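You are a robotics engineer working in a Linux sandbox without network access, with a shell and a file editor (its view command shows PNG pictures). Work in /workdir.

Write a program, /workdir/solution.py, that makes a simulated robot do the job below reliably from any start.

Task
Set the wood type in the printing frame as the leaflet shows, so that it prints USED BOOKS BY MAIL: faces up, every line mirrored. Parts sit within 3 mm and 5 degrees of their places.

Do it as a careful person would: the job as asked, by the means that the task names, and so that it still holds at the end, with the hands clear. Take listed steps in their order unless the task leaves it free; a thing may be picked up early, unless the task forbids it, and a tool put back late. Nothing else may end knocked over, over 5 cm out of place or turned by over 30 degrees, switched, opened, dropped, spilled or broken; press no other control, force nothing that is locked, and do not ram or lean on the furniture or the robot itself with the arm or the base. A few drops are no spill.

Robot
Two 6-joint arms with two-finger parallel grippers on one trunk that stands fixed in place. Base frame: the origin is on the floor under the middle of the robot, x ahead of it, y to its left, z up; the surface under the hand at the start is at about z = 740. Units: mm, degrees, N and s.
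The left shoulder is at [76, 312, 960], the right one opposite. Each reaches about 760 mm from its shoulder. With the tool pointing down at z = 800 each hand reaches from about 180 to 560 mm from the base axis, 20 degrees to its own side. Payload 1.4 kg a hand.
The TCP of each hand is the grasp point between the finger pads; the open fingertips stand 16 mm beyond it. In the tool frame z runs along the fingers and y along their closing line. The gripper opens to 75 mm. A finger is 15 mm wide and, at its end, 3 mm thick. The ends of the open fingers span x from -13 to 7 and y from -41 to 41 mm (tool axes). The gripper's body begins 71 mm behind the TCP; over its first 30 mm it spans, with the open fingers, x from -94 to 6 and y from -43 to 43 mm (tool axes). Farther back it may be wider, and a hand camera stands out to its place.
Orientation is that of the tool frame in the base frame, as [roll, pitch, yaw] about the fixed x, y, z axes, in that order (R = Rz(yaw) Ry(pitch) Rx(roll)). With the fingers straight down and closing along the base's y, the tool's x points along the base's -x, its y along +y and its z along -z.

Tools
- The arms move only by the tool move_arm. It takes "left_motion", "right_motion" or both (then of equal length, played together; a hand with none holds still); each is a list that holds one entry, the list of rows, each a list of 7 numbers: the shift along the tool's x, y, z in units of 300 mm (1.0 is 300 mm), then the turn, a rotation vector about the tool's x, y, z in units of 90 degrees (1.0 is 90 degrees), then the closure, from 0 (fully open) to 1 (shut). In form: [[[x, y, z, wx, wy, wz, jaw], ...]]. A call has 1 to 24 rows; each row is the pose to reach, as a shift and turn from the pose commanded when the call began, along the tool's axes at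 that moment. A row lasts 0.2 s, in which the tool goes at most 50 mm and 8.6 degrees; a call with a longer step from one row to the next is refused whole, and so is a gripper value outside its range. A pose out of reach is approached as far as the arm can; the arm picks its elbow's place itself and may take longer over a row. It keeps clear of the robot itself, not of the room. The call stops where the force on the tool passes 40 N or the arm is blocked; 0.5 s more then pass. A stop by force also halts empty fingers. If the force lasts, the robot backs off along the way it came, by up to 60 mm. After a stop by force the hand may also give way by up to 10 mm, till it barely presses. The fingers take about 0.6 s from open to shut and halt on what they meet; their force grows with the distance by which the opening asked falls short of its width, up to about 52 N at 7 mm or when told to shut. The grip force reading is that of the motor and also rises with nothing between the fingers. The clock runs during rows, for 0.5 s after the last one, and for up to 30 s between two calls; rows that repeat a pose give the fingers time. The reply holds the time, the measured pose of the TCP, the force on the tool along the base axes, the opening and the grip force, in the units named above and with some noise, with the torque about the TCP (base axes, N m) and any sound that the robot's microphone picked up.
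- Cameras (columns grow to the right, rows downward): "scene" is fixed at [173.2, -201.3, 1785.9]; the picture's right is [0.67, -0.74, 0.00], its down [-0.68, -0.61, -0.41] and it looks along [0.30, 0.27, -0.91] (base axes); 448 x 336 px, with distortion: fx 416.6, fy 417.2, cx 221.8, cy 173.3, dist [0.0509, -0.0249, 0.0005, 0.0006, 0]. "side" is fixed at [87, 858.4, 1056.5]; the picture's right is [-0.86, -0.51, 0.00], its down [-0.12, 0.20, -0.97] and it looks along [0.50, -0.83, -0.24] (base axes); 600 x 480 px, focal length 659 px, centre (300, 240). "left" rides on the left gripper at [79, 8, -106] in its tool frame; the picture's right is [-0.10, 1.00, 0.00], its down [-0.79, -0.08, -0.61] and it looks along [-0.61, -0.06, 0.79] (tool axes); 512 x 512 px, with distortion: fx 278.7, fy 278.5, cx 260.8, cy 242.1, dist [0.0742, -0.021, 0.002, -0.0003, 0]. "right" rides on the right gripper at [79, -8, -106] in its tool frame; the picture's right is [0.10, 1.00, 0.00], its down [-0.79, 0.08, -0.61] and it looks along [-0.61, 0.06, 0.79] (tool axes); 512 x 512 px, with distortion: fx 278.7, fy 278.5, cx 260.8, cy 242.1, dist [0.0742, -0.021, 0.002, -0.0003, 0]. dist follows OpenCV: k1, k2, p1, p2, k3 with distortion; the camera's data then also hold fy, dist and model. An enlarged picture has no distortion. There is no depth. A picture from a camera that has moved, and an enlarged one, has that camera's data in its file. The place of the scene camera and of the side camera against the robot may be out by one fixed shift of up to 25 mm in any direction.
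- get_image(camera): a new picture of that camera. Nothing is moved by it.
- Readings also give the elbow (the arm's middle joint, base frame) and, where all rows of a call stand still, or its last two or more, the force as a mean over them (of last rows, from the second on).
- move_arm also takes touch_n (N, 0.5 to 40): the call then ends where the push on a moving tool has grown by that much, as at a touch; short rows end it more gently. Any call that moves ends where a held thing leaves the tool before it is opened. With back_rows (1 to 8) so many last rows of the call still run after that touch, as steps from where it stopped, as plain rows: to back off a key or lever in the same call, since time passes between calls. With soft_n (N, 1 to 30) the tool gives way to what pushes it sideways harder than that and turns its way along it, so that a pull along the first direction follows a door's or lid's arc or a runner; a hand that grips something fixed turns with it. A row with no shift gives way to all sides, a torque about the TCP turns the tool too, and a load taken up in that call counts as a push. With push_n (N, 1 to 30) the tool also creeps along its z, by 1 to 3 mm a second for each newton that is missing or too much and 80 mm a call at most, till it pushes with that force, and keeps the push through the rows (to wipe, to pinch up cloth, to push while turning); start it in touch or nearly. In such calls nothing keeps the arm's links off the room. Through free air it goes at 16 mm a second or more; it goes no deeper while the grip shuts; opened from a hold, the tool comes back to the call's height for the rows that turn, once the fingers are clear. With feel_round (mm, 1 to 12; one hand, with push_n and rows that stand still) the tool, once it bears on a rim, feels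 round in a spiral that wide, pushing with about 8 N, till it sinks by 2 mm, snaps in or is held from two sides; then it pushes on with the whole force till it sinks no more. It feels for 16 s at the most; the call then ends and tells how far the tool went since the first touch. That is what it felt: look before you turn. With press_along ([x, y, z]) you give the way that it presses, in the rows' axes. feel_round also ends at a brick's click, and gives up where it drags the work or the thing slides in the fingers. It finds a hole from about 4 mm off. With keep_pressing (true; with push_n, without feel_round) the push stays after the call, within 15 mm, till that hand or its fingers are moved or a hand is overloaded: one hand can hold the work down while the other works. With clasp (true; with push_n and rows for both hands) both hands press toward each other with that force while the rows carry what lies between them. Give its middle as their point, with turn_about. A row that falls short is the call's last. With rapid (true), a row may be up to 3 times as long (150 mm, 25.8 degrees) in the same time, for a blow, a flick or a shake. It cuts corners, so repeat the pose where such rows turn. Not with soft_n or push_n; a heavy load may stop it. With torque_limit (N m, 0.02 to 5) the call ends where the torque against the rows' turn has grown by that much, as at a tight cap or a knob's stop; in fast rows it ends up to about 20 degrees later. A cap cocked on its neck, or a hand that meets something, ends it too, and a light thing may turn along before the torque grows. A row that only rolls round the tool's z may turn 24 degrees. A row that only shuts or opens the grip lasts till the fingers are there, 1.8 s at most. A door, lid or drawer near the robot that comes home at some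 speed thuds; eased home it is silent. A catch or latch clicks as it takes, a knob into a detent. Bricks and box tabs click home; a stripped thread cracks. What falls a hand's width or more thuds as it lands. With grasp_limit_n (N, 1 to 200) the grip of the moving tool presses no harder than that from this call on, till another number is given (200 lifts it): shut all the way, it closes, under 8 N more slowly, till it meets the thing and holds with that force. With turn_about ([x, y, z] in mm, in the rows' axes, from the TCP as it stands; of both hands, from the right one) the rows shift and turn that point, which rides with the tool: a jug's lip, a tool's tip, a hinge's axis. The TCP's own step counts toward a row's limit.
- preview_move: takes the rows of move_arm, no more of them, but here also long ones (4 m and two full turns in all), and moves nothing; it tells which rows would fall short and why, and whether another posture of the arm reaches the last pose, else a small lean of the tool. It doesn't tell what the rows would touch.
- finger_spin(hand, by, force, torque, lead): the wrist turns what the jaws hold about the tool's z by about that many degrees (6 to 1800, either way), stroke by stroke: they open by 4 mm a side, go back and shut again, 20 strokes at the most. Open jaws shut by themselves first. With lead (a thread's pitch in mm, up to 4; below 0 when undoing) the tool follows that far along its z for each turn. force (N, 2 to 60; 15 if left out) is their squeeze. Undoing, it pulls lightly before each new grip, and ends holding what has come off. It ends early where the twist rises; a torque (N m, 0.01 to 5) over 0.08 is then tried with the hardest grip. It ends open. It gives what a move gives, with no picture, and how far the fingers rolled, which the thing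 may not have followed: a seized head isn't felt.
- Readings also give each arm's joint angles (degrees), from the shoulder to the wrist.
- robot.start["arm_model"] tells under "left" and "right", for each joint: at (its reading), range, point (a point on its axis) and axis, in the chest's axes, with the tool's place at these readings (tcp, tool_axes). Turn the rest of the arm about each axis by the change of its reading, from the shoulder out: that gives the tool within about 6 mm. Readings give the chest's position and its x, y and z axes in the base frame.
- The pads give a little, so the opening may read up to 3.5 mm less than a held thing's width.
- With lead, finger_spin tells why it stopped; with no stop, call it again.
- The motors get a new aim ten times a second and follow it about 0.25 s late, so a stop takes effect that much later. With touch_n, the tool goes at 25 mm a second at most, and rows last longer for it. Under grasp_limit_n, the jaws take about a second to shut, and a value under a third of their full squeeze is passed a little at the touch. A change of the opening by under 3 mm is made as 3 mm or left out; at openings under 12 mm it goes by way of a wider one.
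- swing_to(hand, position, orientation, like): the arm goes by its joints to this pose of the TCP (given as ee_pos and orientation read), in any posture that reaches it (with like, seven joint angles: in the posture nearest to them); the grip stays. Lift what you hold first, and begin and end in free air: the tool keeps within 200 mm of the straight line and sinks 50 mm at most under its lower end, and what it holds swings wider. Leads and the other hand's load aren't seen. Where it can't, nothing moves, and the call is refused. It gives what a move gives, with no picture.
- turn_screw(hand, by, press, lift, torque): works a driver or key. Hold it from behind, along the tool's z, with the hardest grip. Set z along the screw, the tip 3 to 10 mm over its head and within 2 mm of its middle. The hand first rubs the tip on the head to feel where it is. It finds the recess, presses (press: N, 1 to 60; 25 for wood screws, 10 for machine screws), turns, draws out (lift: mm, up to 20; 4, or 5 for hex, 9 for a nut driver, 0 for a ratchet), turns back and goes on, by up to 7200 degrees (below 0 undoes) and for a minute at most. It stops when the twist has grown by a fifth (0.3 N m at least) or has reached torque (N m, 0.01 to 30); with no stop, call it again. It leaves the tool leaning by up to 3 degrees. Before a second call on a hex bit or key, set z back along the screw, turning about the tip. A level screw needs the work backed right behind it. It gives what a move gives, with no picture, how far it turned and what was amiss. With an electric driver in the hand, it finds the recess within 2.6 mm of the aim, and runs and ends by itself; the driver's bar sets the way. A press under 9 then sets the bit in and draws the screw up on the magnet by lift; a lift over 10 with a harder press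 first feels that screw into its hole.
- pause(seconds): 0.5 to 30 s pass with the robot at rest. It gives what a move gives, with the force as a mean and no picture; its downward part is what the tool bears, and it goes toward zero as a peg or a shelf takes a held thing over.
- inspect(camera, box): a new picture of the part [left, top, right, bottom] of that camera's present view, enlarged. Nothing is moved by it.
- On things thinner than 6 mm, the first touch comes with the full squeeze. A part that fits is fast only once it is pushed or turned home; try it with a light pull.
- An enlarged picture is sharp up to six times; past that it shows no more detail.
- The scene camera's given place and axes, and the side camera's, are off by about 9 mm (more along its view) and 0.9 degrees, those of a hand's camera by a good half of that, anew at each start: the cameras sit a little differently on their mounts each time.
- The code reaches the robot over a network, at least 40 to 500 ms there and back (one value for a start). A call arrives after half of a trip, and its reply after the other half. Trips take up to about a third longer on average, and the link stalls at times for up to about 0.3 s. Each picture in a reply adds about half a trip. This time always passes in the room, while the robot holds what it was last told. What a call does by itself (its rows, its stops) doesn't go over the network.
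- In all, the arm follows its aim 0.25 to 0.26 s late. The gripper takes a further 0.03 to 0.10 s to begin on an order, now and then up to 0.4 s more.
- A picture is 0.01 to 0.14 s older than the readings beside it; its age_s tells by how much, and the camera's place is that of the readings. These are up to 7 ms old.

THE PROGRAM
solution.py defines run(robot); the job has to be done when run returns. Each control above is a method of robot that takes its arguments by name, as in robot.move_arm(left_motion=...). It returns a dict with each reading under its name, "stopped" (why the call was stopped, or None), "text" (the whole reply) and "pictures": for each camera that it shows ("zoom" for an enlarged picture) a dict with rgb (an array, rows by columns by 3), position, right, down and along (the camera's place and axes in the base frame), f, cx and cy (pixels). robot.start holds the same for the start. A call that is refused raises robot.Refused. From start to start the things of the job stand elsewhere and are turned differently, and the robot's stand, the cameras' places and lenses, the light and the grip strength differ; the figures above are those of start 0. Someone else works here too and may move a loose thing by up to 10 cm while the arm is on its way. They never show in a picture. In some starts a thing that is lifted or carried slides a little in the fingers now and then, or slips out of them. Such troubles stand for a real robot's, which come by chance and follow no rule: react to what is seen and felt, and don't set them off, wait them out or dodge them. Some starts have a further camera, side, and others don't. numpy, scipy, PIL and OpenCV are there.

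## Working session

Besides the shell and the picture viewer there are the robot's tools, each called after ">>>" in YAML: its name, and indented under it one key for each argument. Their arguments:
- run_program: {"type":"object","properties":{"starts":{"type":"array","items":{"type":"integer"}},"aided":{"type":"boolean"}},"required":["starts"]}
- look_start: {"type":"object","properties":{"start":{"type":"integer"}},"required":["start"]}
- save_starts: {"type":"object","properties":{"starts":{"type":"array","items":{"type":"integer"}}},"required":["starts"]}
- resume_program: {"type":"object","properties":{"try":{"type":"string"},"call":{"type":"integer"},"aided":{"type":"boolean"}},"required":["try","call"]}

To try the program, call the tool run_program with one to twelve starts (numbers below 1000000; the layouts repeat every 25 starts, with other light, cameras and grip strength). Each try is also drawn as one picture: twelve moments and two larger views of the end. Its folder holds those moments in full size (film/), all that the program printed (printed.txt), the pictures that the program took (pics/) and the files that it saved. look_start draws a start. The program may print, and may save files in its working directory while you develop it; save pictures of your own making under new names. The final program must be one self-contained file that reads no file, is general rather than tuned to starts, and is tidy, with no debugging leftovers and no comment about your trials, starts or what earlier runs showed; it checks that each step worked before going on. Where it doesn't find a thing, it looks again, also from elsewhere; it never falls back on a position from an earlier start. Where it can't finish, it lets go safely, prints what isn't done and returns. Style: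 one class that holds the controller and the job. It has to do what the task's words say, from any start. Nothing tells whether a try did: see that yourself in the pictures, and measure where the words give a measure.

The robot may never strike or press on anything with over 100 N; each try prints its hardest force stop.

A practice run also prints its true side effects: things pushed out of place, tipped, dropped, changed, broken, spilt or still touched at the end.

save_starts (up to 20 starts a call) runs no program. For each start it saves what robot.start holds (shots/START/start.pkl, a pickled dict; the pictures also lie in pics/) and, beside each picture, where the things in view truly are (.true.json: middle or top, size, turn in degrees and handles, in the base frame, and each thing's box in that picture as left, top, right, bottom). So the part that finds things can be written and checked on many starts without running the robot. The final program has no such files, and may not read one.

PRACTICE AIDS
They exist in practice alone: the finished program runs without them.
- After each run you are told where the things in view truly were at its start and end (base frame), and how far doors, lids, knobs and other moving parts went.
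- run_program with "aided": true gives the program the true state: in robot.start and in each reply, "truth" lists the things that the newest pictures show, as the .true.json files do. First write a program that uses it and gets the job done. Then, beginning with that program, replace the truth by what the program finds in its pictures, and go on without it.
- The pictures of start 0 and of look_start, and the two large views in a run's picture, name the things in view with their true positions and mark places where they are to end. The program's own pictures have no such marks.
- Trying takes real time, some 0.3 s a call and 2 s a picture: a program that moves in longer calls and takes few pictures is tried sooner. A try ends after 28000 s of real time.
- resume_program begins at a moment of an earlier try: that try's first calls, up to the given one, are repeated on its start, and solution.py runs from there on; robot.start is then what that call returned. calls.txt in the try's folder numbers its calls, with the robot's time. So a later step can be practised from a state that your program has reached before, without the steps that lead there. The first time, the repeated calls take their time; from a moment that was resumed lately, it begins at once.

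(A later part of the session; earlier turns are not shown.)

```bash
cd /workdir && wc -l src/*.py dev/*.py && cat dev/build.sh && cat src/a_geom.py
```

```text
   179 src/a_geom.py
   411 src/b_vision.py
   422 src/c_job.py
   478 src/d_blocks.py
    52 dev/base.py
     9 dev/dbg.py
    32 dev/e1.py
    31 dev/e2.py
    57 dev/e3.py
    39 dev/e4.py
    22 dev/e5.py
     9 dev/ed.py
    19 dev/edges.py
    45 dev/ex.py
   110 dev/harness.py
     6 dev/job.py
    35 dev/lib.py
    11 dev/mis.py
    16 dev/sheet.py
    19 dev/show.py
    21 dev/t1.py
    15 dev/t10.py
    26 dev/t11.py
    16 dev/t12.py
    13 dev/t13.py
    14 dev/t14.py
     9 dev/t15.py
    18 dev/t16.py
    12 dev/t17.py
     8 dev/t18.py
    14 dev/t19.py
    21 dev/t2.py
    16 dev/t20.py
    13 dev/t21.py
    22 dev/t22.py
    13 dev/t23.py
    17 dev/t24.py
    11 dev/t25.py
     8 dev/t26.py
    10 dev/t27.py
    17 dev/t28.py
    17 dev/t29.py
    15 dev/t3.py
     8 dev/t30.py
    15 dev/t31.py
    35 dev/t4.py
    14 dev/t5.py
    17 dev/t6.py
    11 dev/t7.py
    26 dev/t8.py
     7 dev/t9.py
    53 dev/t_blocks.py
    41 dev/t_frame.py
    38 dev/t_geom.py
    27 dev/t_glyph.py
    15 dev/t_glyph2.py
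    35 dev/t_kin.py
    16 dev/t_stick.py
   187 dev/vis.py
  2893 total
#!/bin/bash
# build.sh [final | dev "python body" [run call]]
cd /workdir
cat src/a_geom.py src/b_vision.py src/c_job.py src/d_blocks.py > solution.py
if [ "$1" = dev ]; then
  cat dev/harness.py >> solution.py
  if [ -n "$3" ]; then echo "RESUME=('/workdir/runs/$3',$4)" >> solution.py; else echo "RESUME=None" >> solution.py; fi
  echo "def dev_main(job):" >> solution.py
  echo "${2:-job.work()}" | sed 's/^/    /' >> solution.py
fi
python3 -c "import ast;ast.parse(open('solution.py').read())"
"""Sets wood type in a printing frame so that it prints USED BOOKS BY MAIL.

Lengths are in mm. A pose is a 4 x 4 matrix. The frame's x runs along its rows and its y toward
the HEAD rail; a block's x runs across its letter, its y toward the letter's top, its z to the face.
"""
from collections import Counter
from itertools import product
from types import SimpleNamespace as NS

import cv2
import numpy as np
from numpy.linalg import inv, norm
from scipy.optimize import least_squares
from scipy.spatial.transform import Rotation

# The forme as the leaflet shows it from above: each row's y, its blocks' depth, letters and widths.
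LINES = [(58.6, 36, "*DESU*", (32, 27, 21, 24, 28, 32)),
         (0.0, 48, "SKOOB", (29, 33, 35, 35, 32)),
         (-58.6, 36, "LIAM YB", (22, 13, 29, 34, 15, 26, 25))]
SYMMETRIC = "*OI "
BODY_H, TYPE_H = 20.0, 23.0
FLOOR, RIM, HALF_ROW, PLAY = 7.0, 19.0, 83.0, 0.6
TABLE = 740.0

# Mirrored outlines, in per cent of the half size of the letter.
GLYPHS = {
    "*": "0,-93 -28,-44 -89,-46 -56,0 -89,46 -28,44 0,93 28,44 89,46 56,0 89,-46 28,-44",
    "A": "-100,-100 -63,100 63,100 100,-100 29,-100 23,-68 -23,-68 -29,-100/-17,-35 17,-35 0,70",
    "B": "-68,-91 -89,-76 -100,-49 -100,-25 -92,-6 -78,5 -55,11 -83,21 -95,34 -95,64 -85,82 -64,94 "
         "-34,100 100,100 100,-100 -21,-100 -46,-97/20,-66 20,-7 -10,-8 -20,-17 -20,-52 -12,-62/"
         "20,24 20,69 -4,69 -15,63 -15,33 -5,25",
    "D": "-78,-87 -95,-66 -100,-39 -100,61 -89,80 -68,93 -36,100 100,100 100,-100 -25,-100 -51,-97/"
         "18,-65 18,66 -12,63 -20,51 -20,-54 -12,-62",
    "E": "-100,-100 -100,-61 -1,-61 -1,-15 -90,-15 -90,23 -1,23 -1,61 -94,61 -94,100 100,100 100,-100",
    "I": "-100,-100 -100,100 100,100 100,-100",
    "K": "-100,-100 -48,8 -90,100 -13,100 23,22 23,100 100,100 100,-100 23,-100 23,-8 -20,-100",
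    "L": "-100,-100 -100,-65 0,-65 0,100 100,100 100,-100",
    "M": "-100,-100 -100,100 -22,100 0,-24 22,100 100,100 100,-100 53,-100 53,38 23,-100 -23,-100 "
         "-53,38 -53,-100",
    "O": "-42,-97 -74,-87 -90,-73 -100,-50 -100,50 -90,75 -74,87 -42,97 0,100 42,97 74,87 90,75 "
         "100,50 100,-50 90,-73 74,-87 42,-97 0,-100/0,-64 14,-60 19,-50 19,50 14,60 0,64 -14,60 "
         "-19,50 -19,-50 -14,-60",
    "S": "-31,-100 -67,-91 -86,-78 -100,-55 -100,-28 -91,-15 -77,-3 11,41 21,53 11,63 -6,64 -16,56 "
         "-16,42 -96,42 -96,56 -84,78 -62,92 -23,100 23,100 62,92 85,80 97,61 97,39 75,15 -9,-27 "
         "-19,-38 -19,-58 -3,-64 14,-61 19,-53 19,-25 99,-25 98,-58 85,-79 62,-92 22,-100",
    "U": "-75,-87 -93,-70 -100,-52 -100,100 -21,100 -21,-50 -14,-61 0,-64 14,-61 21,-50 21,100 "
         "100,100 100,-52 93,-70 75,-87 39,-97 0,-100 -39,-97",
    "Y": "-37,-100 -37,-33 -100,100 -23,100 0,35 23,100 100,100 37,-33 37,-100",
}

# Materials and their colours as log(red / green), log(blue / green).
GROUND, STEEL, BROWN, RED, WOOD, INK = range(6)
CHROMA = np.array([[-.3, -.15], [-.02, .05], [.26, -.2], [.95, -.12], [.23, -.5], [0, 0]])
PALE = np.array([.02, -.07])


# ---------------------------------------------------------------- geometry

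def pose(R=np.eye(3), p=(0, 0, 0)):
    T = np.eye(4)
    T[:3, :3], T[:3, 3] = R, p
    return T


def shift(*p):
    return pose(p=p)


def rotation(vector):
    return cv2.Rodrigues(np.asarray(vector, float))[0]


def about(axis, degrees):
    return rotation(np.radians(degrees) * np.eye(3)["xyz".index(axis)])


def turn_of(T):
    return Rotation.from_matrix(T[:3, :3]).as_rotvec(degrees=True)


def yaw_of(T):
    return np.degrees(np.arctan2(T[1, 0] - T[0, 1], T[0, 0] + T[1, 1]))


def tilt_of(T):
    return np.degrees(np.arccos(np.clip(T[2, 2], -1, 1)))


def apply(T, points):
    return np.asarray(points, float) @ T[:3, :3].T + T[:3, 3]


def nudge(T, d):
    """T shifted (mm) and turned (degrees) in its own axes."""
    return T @ pose(rotation(np.radians(d[3:])), d[:3])


def offset(A, B):
    """The nudge that takes A to B."""
    D = inv(A) @ B
    return np.r_[D[:3, 3], turn_of(D)]


def downward(yaw, tilt=0):
    """A hand's orientation: fingers down, then leaning away from the camera's side by tilt."""
    return about("z", yaw) @ np.diag([-1., 1., -1.]) @ about("y", -tilt)


def pinch_pose(R, point, height):
    """The hand's pose in orientation R with its pads over point and its fingertips down at height."""
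    lowest = min((R @ [corner, 0, 16])[2] for corner in (-7, 6))
    return pose(R, np.r_[point - (R @ [-2, 0, 12])[:2], height - lowest])


def angle_about(axis, a, b):
    return np.arctan2(axis @ np.cross(a, b), a @ b - (a @ axis) * (b @ axis))


# ---------------------------------------------------------------- arm kinematics

JOINTS = [0, 1, 3, 4, 5, 6]
JOINT_MARGIN = np.array([10, 5, 35, 3, 10, 5])      # a nearly straight elbow may snap through
ELBOW_LEAST = np.radians(33)
BEAM_FRONT, BEAM_TOP = 182.0, 895.0
HAND = np.array([*product((10, -94), (-48, 48), (-71, -150)), *product((98,), (-20, 20), (-90, -125))])


def make_chain(model, chest):
    axes = np.array(model["axis"])[JOINTS] @ chest[:3, :3].T
    axes /= norm(axes, axis=1, keepdims=True)
    points = apply(chest, np.array(model["point"])[JOINTS])
    tip = chest @ pose(Rotation.from_matrix(np.transpose(model["tool_axes"])).as_matrix(), model["tcp"])
    return NS(at=np.radians(model["at"])[JOINTS], limits=np.radians(model["range"])[JOINTS], axes=axes,
              points=points, tip=tip, wrist=points[4] + axes[4] * (axes[4] @ (points[5] - points[4])))


def forward(chain, q):
    """The tool's pose, and the lever (m) of the hand's weight about each joint."""
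    T, axes, points = np.eye(4), [], []
    for axis, point, angle in zip(chain.axes, chain.points, q - chain.at):
        axes.append(T[:3, :3] @ axis)
        points.append(apply(T, point))
        R = rotation(axis * angle)
        T = T @ pose(R, point - R @ point)
    T = T @ chain.tip
    axes, reach = np.array(axes), apply(T, [-40, 0, -110]) - np.array(points)
    return T, (axes[:, 1] * reach[:, 0] - axes[:, 0] * reach[:, 1]) / 1000


def inverse(chain, T):
    """Joint angles for a pose of the tool, elbow up; the arm is stretched out if that is too far."""
    (swivel, pitch, _, _, lean, roll), (base, shoulder, elbow, knuckle, _, _) = chain.axes, chain.points
    M = T @ inv(chain.tip)
    wrist = apply(M, chain.wrist) - base
    d1 = angle_about(swivel, chain.wrist - base, wrist)
    back = rotation(-swivel * d1)
    R = back @ M[:3, :3]
    now = angle_about(lean, pitch, roll)
    d5 = np.sign(now) * np.arccos(np.clip(pitch @ R @ roll, -1, 1)) - now
    d234 = angle_about(pitch, rotation(lean * d5) @ roll, R @ roll)
    d6 = angle_about(roll, lean, rotation(-lean * d5) @ rotation(-pitch * d234) @ R @ lean)
    span = back @ wrist + base + rotation(pitch * d234) @ (knuckle - chain.wrist) - shoulder
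    upper, fore = elbow - shoulder, knuckle - elbow
    now = angle_about(pitch, upper, fore)
    cosine = (span @ span - upper @ upper - fore @ fore) / (2 * norm(upper) * norm(fore))
    d3 = np.sign(now) * np.arccos(np.clip(cosine, -1, 1)) - now
    d2 = angle_about(pitch, upper + rotation(pitch * d3) @ fore, span)
    return (chain.at + [d1, d2, d3, d234 - d2 - d3, d5, d6] + np.pi) % (2 * np.pi) - np.pi


def joint_error(chain, flaws, q):
    """True minus read joint angles: a fixed offset plus the sag under the hand's weight."""
    return np.radians(flaws[:6] + np.r_[0, flaws[6:9], 0, 0] * forward(chain, q)[1])


def true_pose(chain, flaws, q, T):
    """Where something on the hand truly is that the readings put at T; the last flaws shift the whole arm."""
    return shift(*flaws[9:]) @ forward(chain, q + joint_error(chain, flaws, q))[0] @ inv(forward(chain, q)[0]) @ T
```

```bash
cd /workdir && cat src/b_vision.py
```

```text
# ---------------------------------------------------------------- models of the things

def line_points(a, b, step, margin):
    length = norm(b - a)
    count = int(round((length - 2 * margin) / step))
    if count < 1:
        count, margin = 1, 0
    along = margin + (np.arange(count) + .5) / count * (length - 2 * margin)
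    return np.hstack([a + np.outer(along / length, b - a), np.tile((b - a) / length, (count, 1))])


def make_shape(boxes, step, bevel, glyph=(), ink=INK):
    """Boxes (low corner, high corner, material) and a raised letter, with points along their edges."""
    low, high = (np.array([box[k] for box in boxes], float) for k in (0, 1))
    points = []
    for (lo, hi), axis, corner in product(zip(low, high), range(3), range(4)):
        a = np.where([(corner >> ((k - axis - 1) % 3)) & 1 for k in range(3)], hi - bevel, lo + bevel)
        b = a.copy()
        a[axis], b[axis] = lo[axis], hi[axis]
        points.append(line_points(a, b, min(step, (hi[axis] - lo[axis]) / 5), 1.2))
    face = None
    if glyph:
        face = np.zeros((501, 501), np.uint8)
        cv2.fillPoly(face, [np.round((g * 10 + 250) * 16).astype(np.int32) for g in glyph], ink, shift=4)
        for outline, z in product(glyph, (BODY_H, TYPE_H)):
            points += [line_points(np.r_[a, z], np.r_[b, z], step, .3)
                       for a, b in zip(outline, np.roll(outline, -1, 0))]
    points = np.vstack(points)
    return NS(low=low, high=high, stuff=np.array([box[2] for box in boxes]), glyph=glyph, face=face, foot=0,
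              corners=np.array(list(product(*zip(low.min(0), high.max(0))))),
              points=points[:, :3], tangents=points[:, 3:])


def frame_shape():
    x, y, inner = HALF_ROW + 14, 91, 77
    boxes = [((-x, -y, 4), (x, y, FLOOR), STEEL),
             ((-x, -y, FLOOR), (-HALF_ROW, y, RIM), STEEL), ((HALF_ROW, -y, FLOOR), (x, y, RIM), STEEL)]
    for near, far, stuff in ((-y, -inner, STEEL), (-40.3, -24.3, BROWN), (24.3, 40.3, BROWN), (inner, y, RED)):
        boxes.append(((-HALF_ROW, near, FLOOR), (HALF_ROW, far, RIM), stuff))
    return make_shape(boxes, 4, .15)


def forme_shape(frame, slots):
    """The frame and the blocks that are set in it as one shape."""
    forme = NS(**vars(frame))
    forme.face, forme.foot = np.zeros((2001, 2001), np.uint8), FLOOR
    for slot in slots:
        if slot.seat is not None:
            place = slot.seat[:3, 3]
            for name, moved in (("low", place), ("high", place), ("points", place), ("tangents", 0), ("stuff", 0)):
                setattr(forme, name, np.concatenate([getattr(forme, name), getattr(slot.shape, name) + moved]))
            if slot.shape.glyph:
                column, row = np.round(place[:2] * 10 + 750).astype(int)
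                forme.face[row:row + 501, column:column + 501] |= slot.shape.face
    return forme


def block_shape(letter, width, depth):
    size = np.array([width - 4, depth - 5]) / 200
    glyph = [np.array([point.split(",") for point in outline.split()], float) * size
             for outline in GLYPHS.get(letter, "").split("/") if outline]
    box = ((-width / 2, -depth / 2, 0), (width / 2, depth / 2, BODY_H), WOOD)
    shape = make_shape([box], 2, .2, glyph, RED if letter == "*" else INK)
    shape.letter, shape.width, shape.depth = letter, width, depth
    shape.name = {"*": "star", " ": "blank"}.get(letter, ("large " if depth > 40 else "") + letter)
    return shape


def middle(block):
    return apply(block.T, [0, 0, BODY_H / 2])


def without(items, item):
    """The list without the first occurrence of that very item."""
    k = next((k for k, other in enumerate(items) if other is item), len(items))
    return items[:k] + items[k + 1:]


def finger_points(opening, sign, grow=0.0):
    """The corners of one finger in the tool's axes."""
    section = [(6, 0, 16), (-7, 0, 16), (6, 4, 16), (-7, 4, 16), (6, 0, -60), (6, 28, -60), (-80, 0, -60), (-80, 28, -60)]
    return np.array([(x + grow * np.sign(x), sign * (opening / 2 + y + (grow if y else -grow)), z + grow)
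                     for x, y, z in section])


def cast(bodies, eye, directions):
    """Distance, material and face of the first surface that each ray meets."""
    count = len(directions)
    best, stuff, face = np.full(count, np.inf), np.full(count, GROUND), np.zeros(count, int)
    for k, body in enumerate(bodies):
        shape, R = body.shape, body.T[:3, :3]
        start, way = (eye - body.T[:3, 3]) @ R, directions @ R
        way = np.where(np.abs(way) < 1e-9, 1e-9, way)
        a, b = (shape.low - start) / way[:, None], (shape.high - start) / way[:, None]
        near = np.minimum(a, b)
        t = near.max(2)
        t[(t > np.maximum(a, b).min(2)) | (t < 0)] = np.inf
        rows, box = np.arange(count), t.argmin(1)
        hit = t[rows, box] < best
        best[hit], stuff[hit] = t[rows, box][hit], shape.stuff[box][hit]
        face[hit] = (near[rows, box].argmax(1) + 3 * box + 30 * k + 1)[hit]
        if shape.face is not None:
            half = len(shape.face) // 2
            t = (shape.foot + np.linspace(TYPE_H, BODY_H, 9) - start[2]) / way[:, 2:]
            cell = np.clip(np.round((start[:2] + t[..., None] * way[:, None, :2]) * 10 + half), 0, 2 * half).astype(int)
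            ink = shape.face[cell[..., 1], cell[..., 0]]
            t = np.where((ink > 0) & (t > 0), t, np.inf).min(1)
            hit = t <= np.minimum(best + 1e-6, 1e9)
            best[hit], stuff[hit], face[hit] = t[hit], ink.max(1)[hit], -1
    return best, stuff, face


# ---------------------------------------------------------------- pictures

def camera_pose(picture):
    axes = np.transpose([picture["right"], picture["down"], picture["along"]])
    return pose(Rotation.from_matrix(axes).as_matrix(), picture["position"])


def make_view(picture, T, gain):
    rgb = (np.asarray(picture["rgb"]) * gain).astype(np.float32)
    return NS(rgb=rgb, T=T, f=float(picture["f"]), c=np.array([picture["cx"], picture["cy"]]) - .5,
              free=np.ones(rgb.shape[:2], np.float32))


def project(view, points):
    C = apply(inv(view.T), points)
    return C[..., :2] / np.maximum(C[..., 2:], 1e-3) * view.f + view.c


def rays(view, uv):
    way = np.concatenate([(uv - view.c) / view.f, np.ones(uv.shape[:-1] + (1,))], -1) @ view.T[:3, :3].T
    return way / norm(way, axis=-1, keepdims=True)


def sample(image, uv):
    uv = uv.astype(np.float32)
    return cv2.remap(image, uv[..., 0], uv[..., 1], cv2.INTER_LINEAR, borderMode=cv2.BORDER_CONSTANT)


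def blank_out(view, points):
    hull = cv2.convexHull(np.clip(project(view, points), -1e4, 1e4).astype(np.int32))
    cv2.fillConvexPoly(view.free, hull, 0)


def chroma(rgb):
    return np.log((rgb[..., ::2] + 4) / (rgb[..., 1:2] + 4))


def white_balance(rgb):
    """Gains that give the picture's bright parts the colour of the pale table."""
    pixels = np.asarray(rgb, np.float32).reshape(-1, 3)
    pixels = pixels[pixels.max(1) < 250]
    cast_off = np.median(chroma(pixels[pixels[:, 1] >= np.percentile(pixels[:, 1], 70)]), 0) - PALE
    return np.exp(-np.insert(np.clip(cast_off, -.25, .25), 1, 0))


def woodness(rgb):
    """1 on bare wood, 0 on ink, steel, trays and table."""
    red, blue = np.moveaxis(chroma(rgb), -1, 0)
    return np.clip(np.minimum.reduce([(-blue - .12) / .25, (red + .15) / .17, (.75 - red) / .2]), 0, 1)


def rectify(view, centre, half, res):
    """The picture as a level map about centre, and where that map is valid."""
    ticks = np.arange(-int(half / res), int(half / res) + 1) * res
    x, y = np.meshgrid(ticks, ticks)
    uv = project(view, np.stack([x, y, 0 * x], -1) + centre)
    pixels = view.f * res / norm(centre - view.T[:3, 3])
    image = cv2.GaussianBlur(view.rgb, (0, 0), pixels / 2.5) if pixels > 1.3 else view.rgb
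    return sample(image, uv), sample(view.free, uv) > .99


# ---------------------------------------------------------------- fitting a model's edges

def visible_edges(view, body, others, held):
    """The model's edge points that show cleanly, with the materials on their two sides."""
    points, eye = body.shape.points, view.T[:3, 3]
    uv = project(view, apply(body.T, points))
    distance = norm(apply(body.T, points) - eye, axis=1)
    tangent = project(view, apply(body.T, points + .1 * body.shape.tangents)) - uv
    size = norm(tangent, axis=1)
    normal = tangent[:, ::-1] * [1, -1] / np.maximum(size, 1e-9)[:, None]
    keep = (uv > 4).all(1) & (uv < np.array(view.free.shape[::-1]) - 5).all(1) & (size > .025 * view.f / distance)
    if not held:
        keep &= sample(view.free, uv[None])[0] > .99
    i = np.flatnonzero(keep)
    near = .45 * view.f / distance[i]
    far = np.maximum(2.2, near * 1.5)
    probes = uv[i] + np.stack([-far, -near, 0 * near, near, far])[..., None] * normal[i]
    depth, stuff, face = (a.reshape(5, -1) for a in cast([body, *others], eye, rays(view, probes).reshape(-1, 3)))
    clean = (depth[2] > distance[i] - 1.3) & (stuff[0] == stuff[1]) & (stuff[3] == stuff[4]) & (face[1] != face[3])
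    clean &= (stuff[1] != stuff[3]) | ((face[0] == face[1]) & (face[3] == face[4]))
    before, after = stuff[1][clean], stuff[3][clean]
    return NS(points=points[i[clean]], normal=normal[i[clean]],
              change=CHROMA[after] - CHROMA[before], wood_side=1 * (after == WOOD) - (before == WOOD))


def find_edges(view, uv, edges, reach):
    """For each point, the way along its normal to the picture's best matching edge, and a weight."""
    step = max(.5, reach / 12)
    count = int(np.ceil(reach / step)) + 4
    ticks = np.arange(-count, count + 1) * step
    normal = edges.normal[:, None]
    line = uv[:, None] + ticks[:, None] * normal
    profile = np.mean([sample(view.rgb, line + k * step * normal[..., ::-1] * [1, -1]) for k in (-3, -1.5, 0, 1.5, 3)], 0)
    profile = cv2.blur(profile, (3, 1))
    slope = norm(profile[:, 5:-3] - profile[:, 3:-5], axis=2) / 2
    power = (edges.change ** 2).sum(1)
    plain = (power < .12) & (edges.wood_side == 0)
    seen = chroma(profile[:, 8:]) - chroma(profile[:, :-8])
    match = np.clip((seen * edges.change[:, None]).sum(2) / np.maximum(power, 1e-3)[:, None] * 1.6, 0, 1) ** 2
    if reach < 4:
        ahead = edges.wood_side[:, None, None] > 0
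        wood, other = np.where(ahead, profile[:, 8:], profile[:, :-8]), np.where(ahead, profile[:, :-8], profile[:, 8:])
        darker = np.clip(np.log((wood[..., 1] + 4) / (other[..., 1] + 4)) / .6, 0, 1) ** 2
        match = np.maximum(match, darker * woodness(wood) * np.abs(edges.wood_side[:, None]))
    match[plain] = 1
    ticks = ticks[4:-4]
    score = np.sqrt(slope / (profile[:, 4:-4].mean(2) + 25)) * match * np.exp(-.5 * (ticks / reach) ** 2)
    score[:, 1:-1] *= (slope[:, 1:-1] >= slope[:, 2:]) & (slope[:, 1:-1] >= slope[:, :-2])
    rows, peak = np.arange(len(uv)), score[:, 1:-1].argmax(1) + 1
    before, top, after = (slope[rows, peak + k] for k in (-1, 0, 1))
    way = ticks[peak] + step * np.clip(.5 * (before - after) / np.minimum(before - 2 * top + after, -1e-6), -1, 1)
    weight = np.clip(score[rows, peak] / .25, 0, 1) ** 2 * np.where(plain, .25 if reach < 4 else .02, 1)
    return way, weight, plain


def fit(view, shape, T, sigma, reach, others=(), held=False):
    """Move a model from T till its edges lie on the picture's.

    sigma tells how far T may be off (mm, degrees), reach how far (mm) edges are sought. The score is the
    share of the coloured edges that were found where the model has them.
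    """
    body = NS(shape=shape, T=T.copy(), score=0., info=None)
    prior = np.diag(1 / np.square(sigma, dtype=float))
    scale = view.f / norm(T[:3, 3] - view.T[:3, 3])
    reach = max(2., reach * scale)
    for window in [*np.geomspace(reach, 2, 2 + int(2 * np.log2(reach / 2))), 2]:
        edges = visible_edges(view, body, others, held)
        if len(edges.points) < 20:
            return body
        normal = edges.normal
        uv = project(view, apply(body.T, edges.points))
        way, weight, plain = find_edges(view, uv, edges, window)
        goal = (uv * normal).sum(1) + way
        for spread in window / np.arange(1, 5):
            C = apply(inv(view.T) @ body.T, edges.points)
            miss = goal - (project(view, apply(body.T, edges.points)) * normal).sum(1)
            pull = np.c_[normal, -(normal * C[:, :2]).sum(1) / C[:, 2]] * (view.f / C[:, 2:])
            pull = pull @ view.T[:3, :3].T @ body.T[:3, :3]
            J = np.c_[pull, np.radians(np.cross(edges.points, pull))]
            w = weight / (1 + (miss / spread) ** 2) ** 2 / (2 * spread) ** 2
            body.info = J.T @ (J * w[:, None]) + prior
            body.T = nudge(body.T, np.linalg.solve(body.info, J.T @ (w * miss) - prior @ offset(T, body.T)))
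    found = (np.abs(miss) < max(1, .35 * scale)) * np.minimum(1, 2 * weight)
    body.score = found[~plain].sum() / max(8, (~plain).sum())
    return body


def best_fit(view, shape, guesses, sigma, others=(), held=False):
    """Fit from one (pose, reach) guess after another till one fits well. Later ones have to be clearly better."""
    best = None
    for T, reach in guesses:
        found = fit(view, shape, T, sigma, reach, others, held)
        if best is None or found.score > best.score + .05:
            best = found
        if best.score > .85:
            break
    return best


def face_match(view, block, others):
    """How well the wood and the ink on a block's face show where they should, from 0 to 1."""
    low, high = block.shape.low[0] + .8, block.shape.high[0] - .8
    x, y = np.meshgrid(np.linspace(low[0], high[0], 24), np.linspace(low[1], high[1], 24))
    points = apply(block.T, np.c_[x.ravel(), y.ravel(), np.full(x.size, BODY_H)])
    uv = project(view, points)
    depth, stuff, _ = cast([block, *others], view.T[:3, 3], rays(view, uv))
    shown = (sample(view.free, uv[None])[0] > .99) & (depth > norm(points - view.T[:3, 3], axis=1) - 6)
    wood = woodness(sample(view.rgb, uv[None])[0])
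    shares = [share[shown & part] for share, part in ((wood, stuff == WOOD), (1 - wood, stuff != WOOD))]
    return min([share.mean() for share in shares if len(share) > 40], default=0)


# ---------------------------------------------------------------- finding things

TIPPED = [about("x", 90), about("x", -90), about("y", 90), about("y", -90), about("x", 180)]


def match_frame(view, centre, half, yaws):
    """The likeliest poses of the frame about centre, by its red rail and brown reglets."""
    res = 2.5
    image, valid = rectify(view, centre + [0, 0, RIM - 2], half + 140, res)
    redness = np.where(valid, np.clip(chroma(image)[..., 0], -.15, .7) * (1 - woodness(image)), 0).astype(np.float32)
    x, y = np.meshgrid(*[np.arange(-56, 57) * res] * 2)
    found = []
    for yaw in yaws:
        u, v, _ = np.moveaxis(np.stack([x, y, 0 * x], -1) @ about("z", yaw), -1, 0)
        inside = (np.abs(u) < HALF_ROW + 14) & (np.abs(v) < 97)
        template = (np.abs(u) < HALF_ROW) * (.7 * (np.abs(v - 84) < 7) + .33 * (np.abs(np.abs(v) - 32.3) < 8))
        template = (template - template[inside].mean()) * inside
        scores = cv2.matchTemplate(redness, template.astype(np.float32), cv2.TM_CCORR)
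        for row, column in np.argwhere(scores >= cv2.dilate(scores, np.ones((17, 17)))):
            place = centre + np.r_[(np.array([column, row]) - len(scores) // 2) * res, 0]
            found.append((scores[row, column], pose(about("z", yaw), place)))
    distinct = []
    for _, T in sorted(found, key=lambda item: -item[0])[:60]:
        if all(norm(offset(T, other) * [.5, 1, 1, 2, 2, 2]) > 25 for other in distinct):
            distinct.append(T)
    return distinct


def match_blocks(view, centre, half, options):
    """Rank (shape, orientation) options for a block that rests near centre by the pattern of its wood."""
    res, size = 1.25, 34
    eye, level = view.T[:3, 3], centre + [0, 0, BODY_H]
    steps = int(half / res)
    image, valid = rectify(view, level, (size + steps + .5) * res, res)
    wood = np.where(valid, woodness(image), .15).astype(np.float32)
    side = 2 * size + 1
    patches = np.lib.stride_tricks.sliding_window_view(wood, (side, side)).reshape(-1, side * side)

    def on_map(T, points):
        way = apply(T, points) - eye
        spot = (eye + way * ((level[2] - eye[2]) / way[:, 2:]) - level)[:, :2] / res + size
        return np.round((spot * 2 + .5) * 16).astype(np.int32)

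    poses, templates, masks = [], [], []
    for shape, R in options:
        T = pose(R, centre - R @ [0, 0, BODY_H / 2])
        T[2, 3] += centre[2] - apply(T, shape.corners)[:, 2].min()
        canvas = np.zeros((2 * side, 2 * side), np.uint8)
        cv2.fillConvexPoly(canvas, cv2.convexHull(on_map(T, shape.corners)), 255, shift=4)
        masks.append(cv2.dilate(canvas[::2, ::2], np.ones((7, 7))).ravel() > 0)
        if shape.glyph and R[:, 2] @ (eye - T[:3, 3]) > BODY_H * 2:
            for z in (BODY_H + 1, TYPE_H):
                cv2.fillPoly(canvas, [on_map(T, np.c_[g, np.full(len(g), z)]) for g in shape.glyph], 0, shift=4)
        templates.append(cv2.blur(cv2.resize(canvas, (side, side), interpolation=cv2.INTER_AREA), (3, 3)).ravel())
        poses.append(T)
    masks, templates = np.array(masks, np.float32), np.array(templates, np.float32)
    areas = masks.sum(1, keepdims=True)
    templates = (templates - (templates * masks).sum(1, keepdims=True) / areas) * masks
    spread = masks @ (patches ** 2).T - (masks @ patches.T) ** 2 / areas
    scores = templates @ patches.T / norm(templates, axis=1, keepdims=True) / np.sqrt(np.maximum(spread, .02 * areas))
    ranked = []
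    for k in np.argsort(-scores.max(1)):
        row, column = divmod(scores[k].argmax(), 2 * steps + 1)
        ranked.append(NS(shape=options[k][0], score=scores[k].max(),
                         T=shift((column - steps) * res, (row - steps) * res, 0) @ poses[k]))
    return ranked


def recognise(view, centre, half, options, others):
    """The block that best explains the picture near centre, or None."""
    tried = []
    ranked = match_blocks(view, centre, half, options)
    for guess in ranked:
        if len(tried) == 4 or guess.score < max(.4, ranked[0].score - .12):
            break
        if any(b.shape is guess.shape and norm(offset(b.T, guess.T)[3:]) < 25 for b in tried):
            continue
        block = fit(view, guess.shape, guess.T, [8, 8, 5, 2, 2, 10], 3, others)
        block.rank = block.score + guess.score
        tried.append(block)
    best = max(tried, key=lambda b: b.rank, default=None)
    return best if best and best.score > .6 else None


def in_full_view(view, block):
    """Whether a block shows whole, and from high enough up for its letter to be read."""
    way = view.T[:3, 3] - middle(block)
    shown = sample(view.free, project(view, apply(block.T, block.shape.points))[None])
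    return way[2] > .6 * norm(way) and shown.mean() > .85


def wood_patches(view, centre, half):
    """The middles of the patches of wood in a picture that are about the size of a block."""
    res = 1.5
    image, valid = rectify(view, centre + [0, 0, BODY_H - 4], half, res)
    mask = cv2.morphologyEx(((woodness(image) > .6) & valid).astype(np.uint8), cv2.MORPH_CLOSE, np.ones((5, 5)))
    _, _, stats, _ = cv2.connectedComponentsWithStats(mask)
    middles = []
    for x, y, w, h, area in stats[1:]:
        if area * res ** 2 > 80 and 12 < max(w, h) * res < 150:
            columns, rows = (int(np.ceil(extent * res / 75)) for extent in (w, h))
            for i, j in product(range(columns), range(rows)):
                cell = np.array([x + w * (i + .5) / columns, y + h * (j + .5) / rows]) - len(mask) / 2
                middles.append(centre + np.r_[cell * res, 0])
    return middles


def fingertips(view, guesses):
    """The pixels of the two dark fingertips against a bright ground, or None."""
    grey = cv2.GaussianBlur(view.rgb.mean(2), (0, 0), .8)
    scale = view.f / 150
    tips = []
    for u, v in guesses:
        left, right = (int(np.clip(u + k * 11 * scale, 0, grey.shape[1])) for k in (-1, 1))
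        top, bottom = (int(np.clip(v + k * scale, 0, grey.shape[0])) for k in (-14, 18))
        patch = grey[top:bottom, left:right]
        dark, bright = np.percentile(patch[-3:], 5), np.median(patch[:10])
        _, labels = cv2.connectedComponents((patch < (dark + bright) / 2).astype(np.uint8))
        finger = labels == labels[-1, patch[-1].argmin()]
        row = np.flatnonzero(finger.any(1))[0]
        if bright < 1.7 * dark or row < 3 or row > len(patch) - 8:
            return None
        tips.append([left + np.argwhere(finger[row:row + int(.6 * scale) + 1])[:, 1].mean(), top + row - .5])
    return np.array(tips)
```

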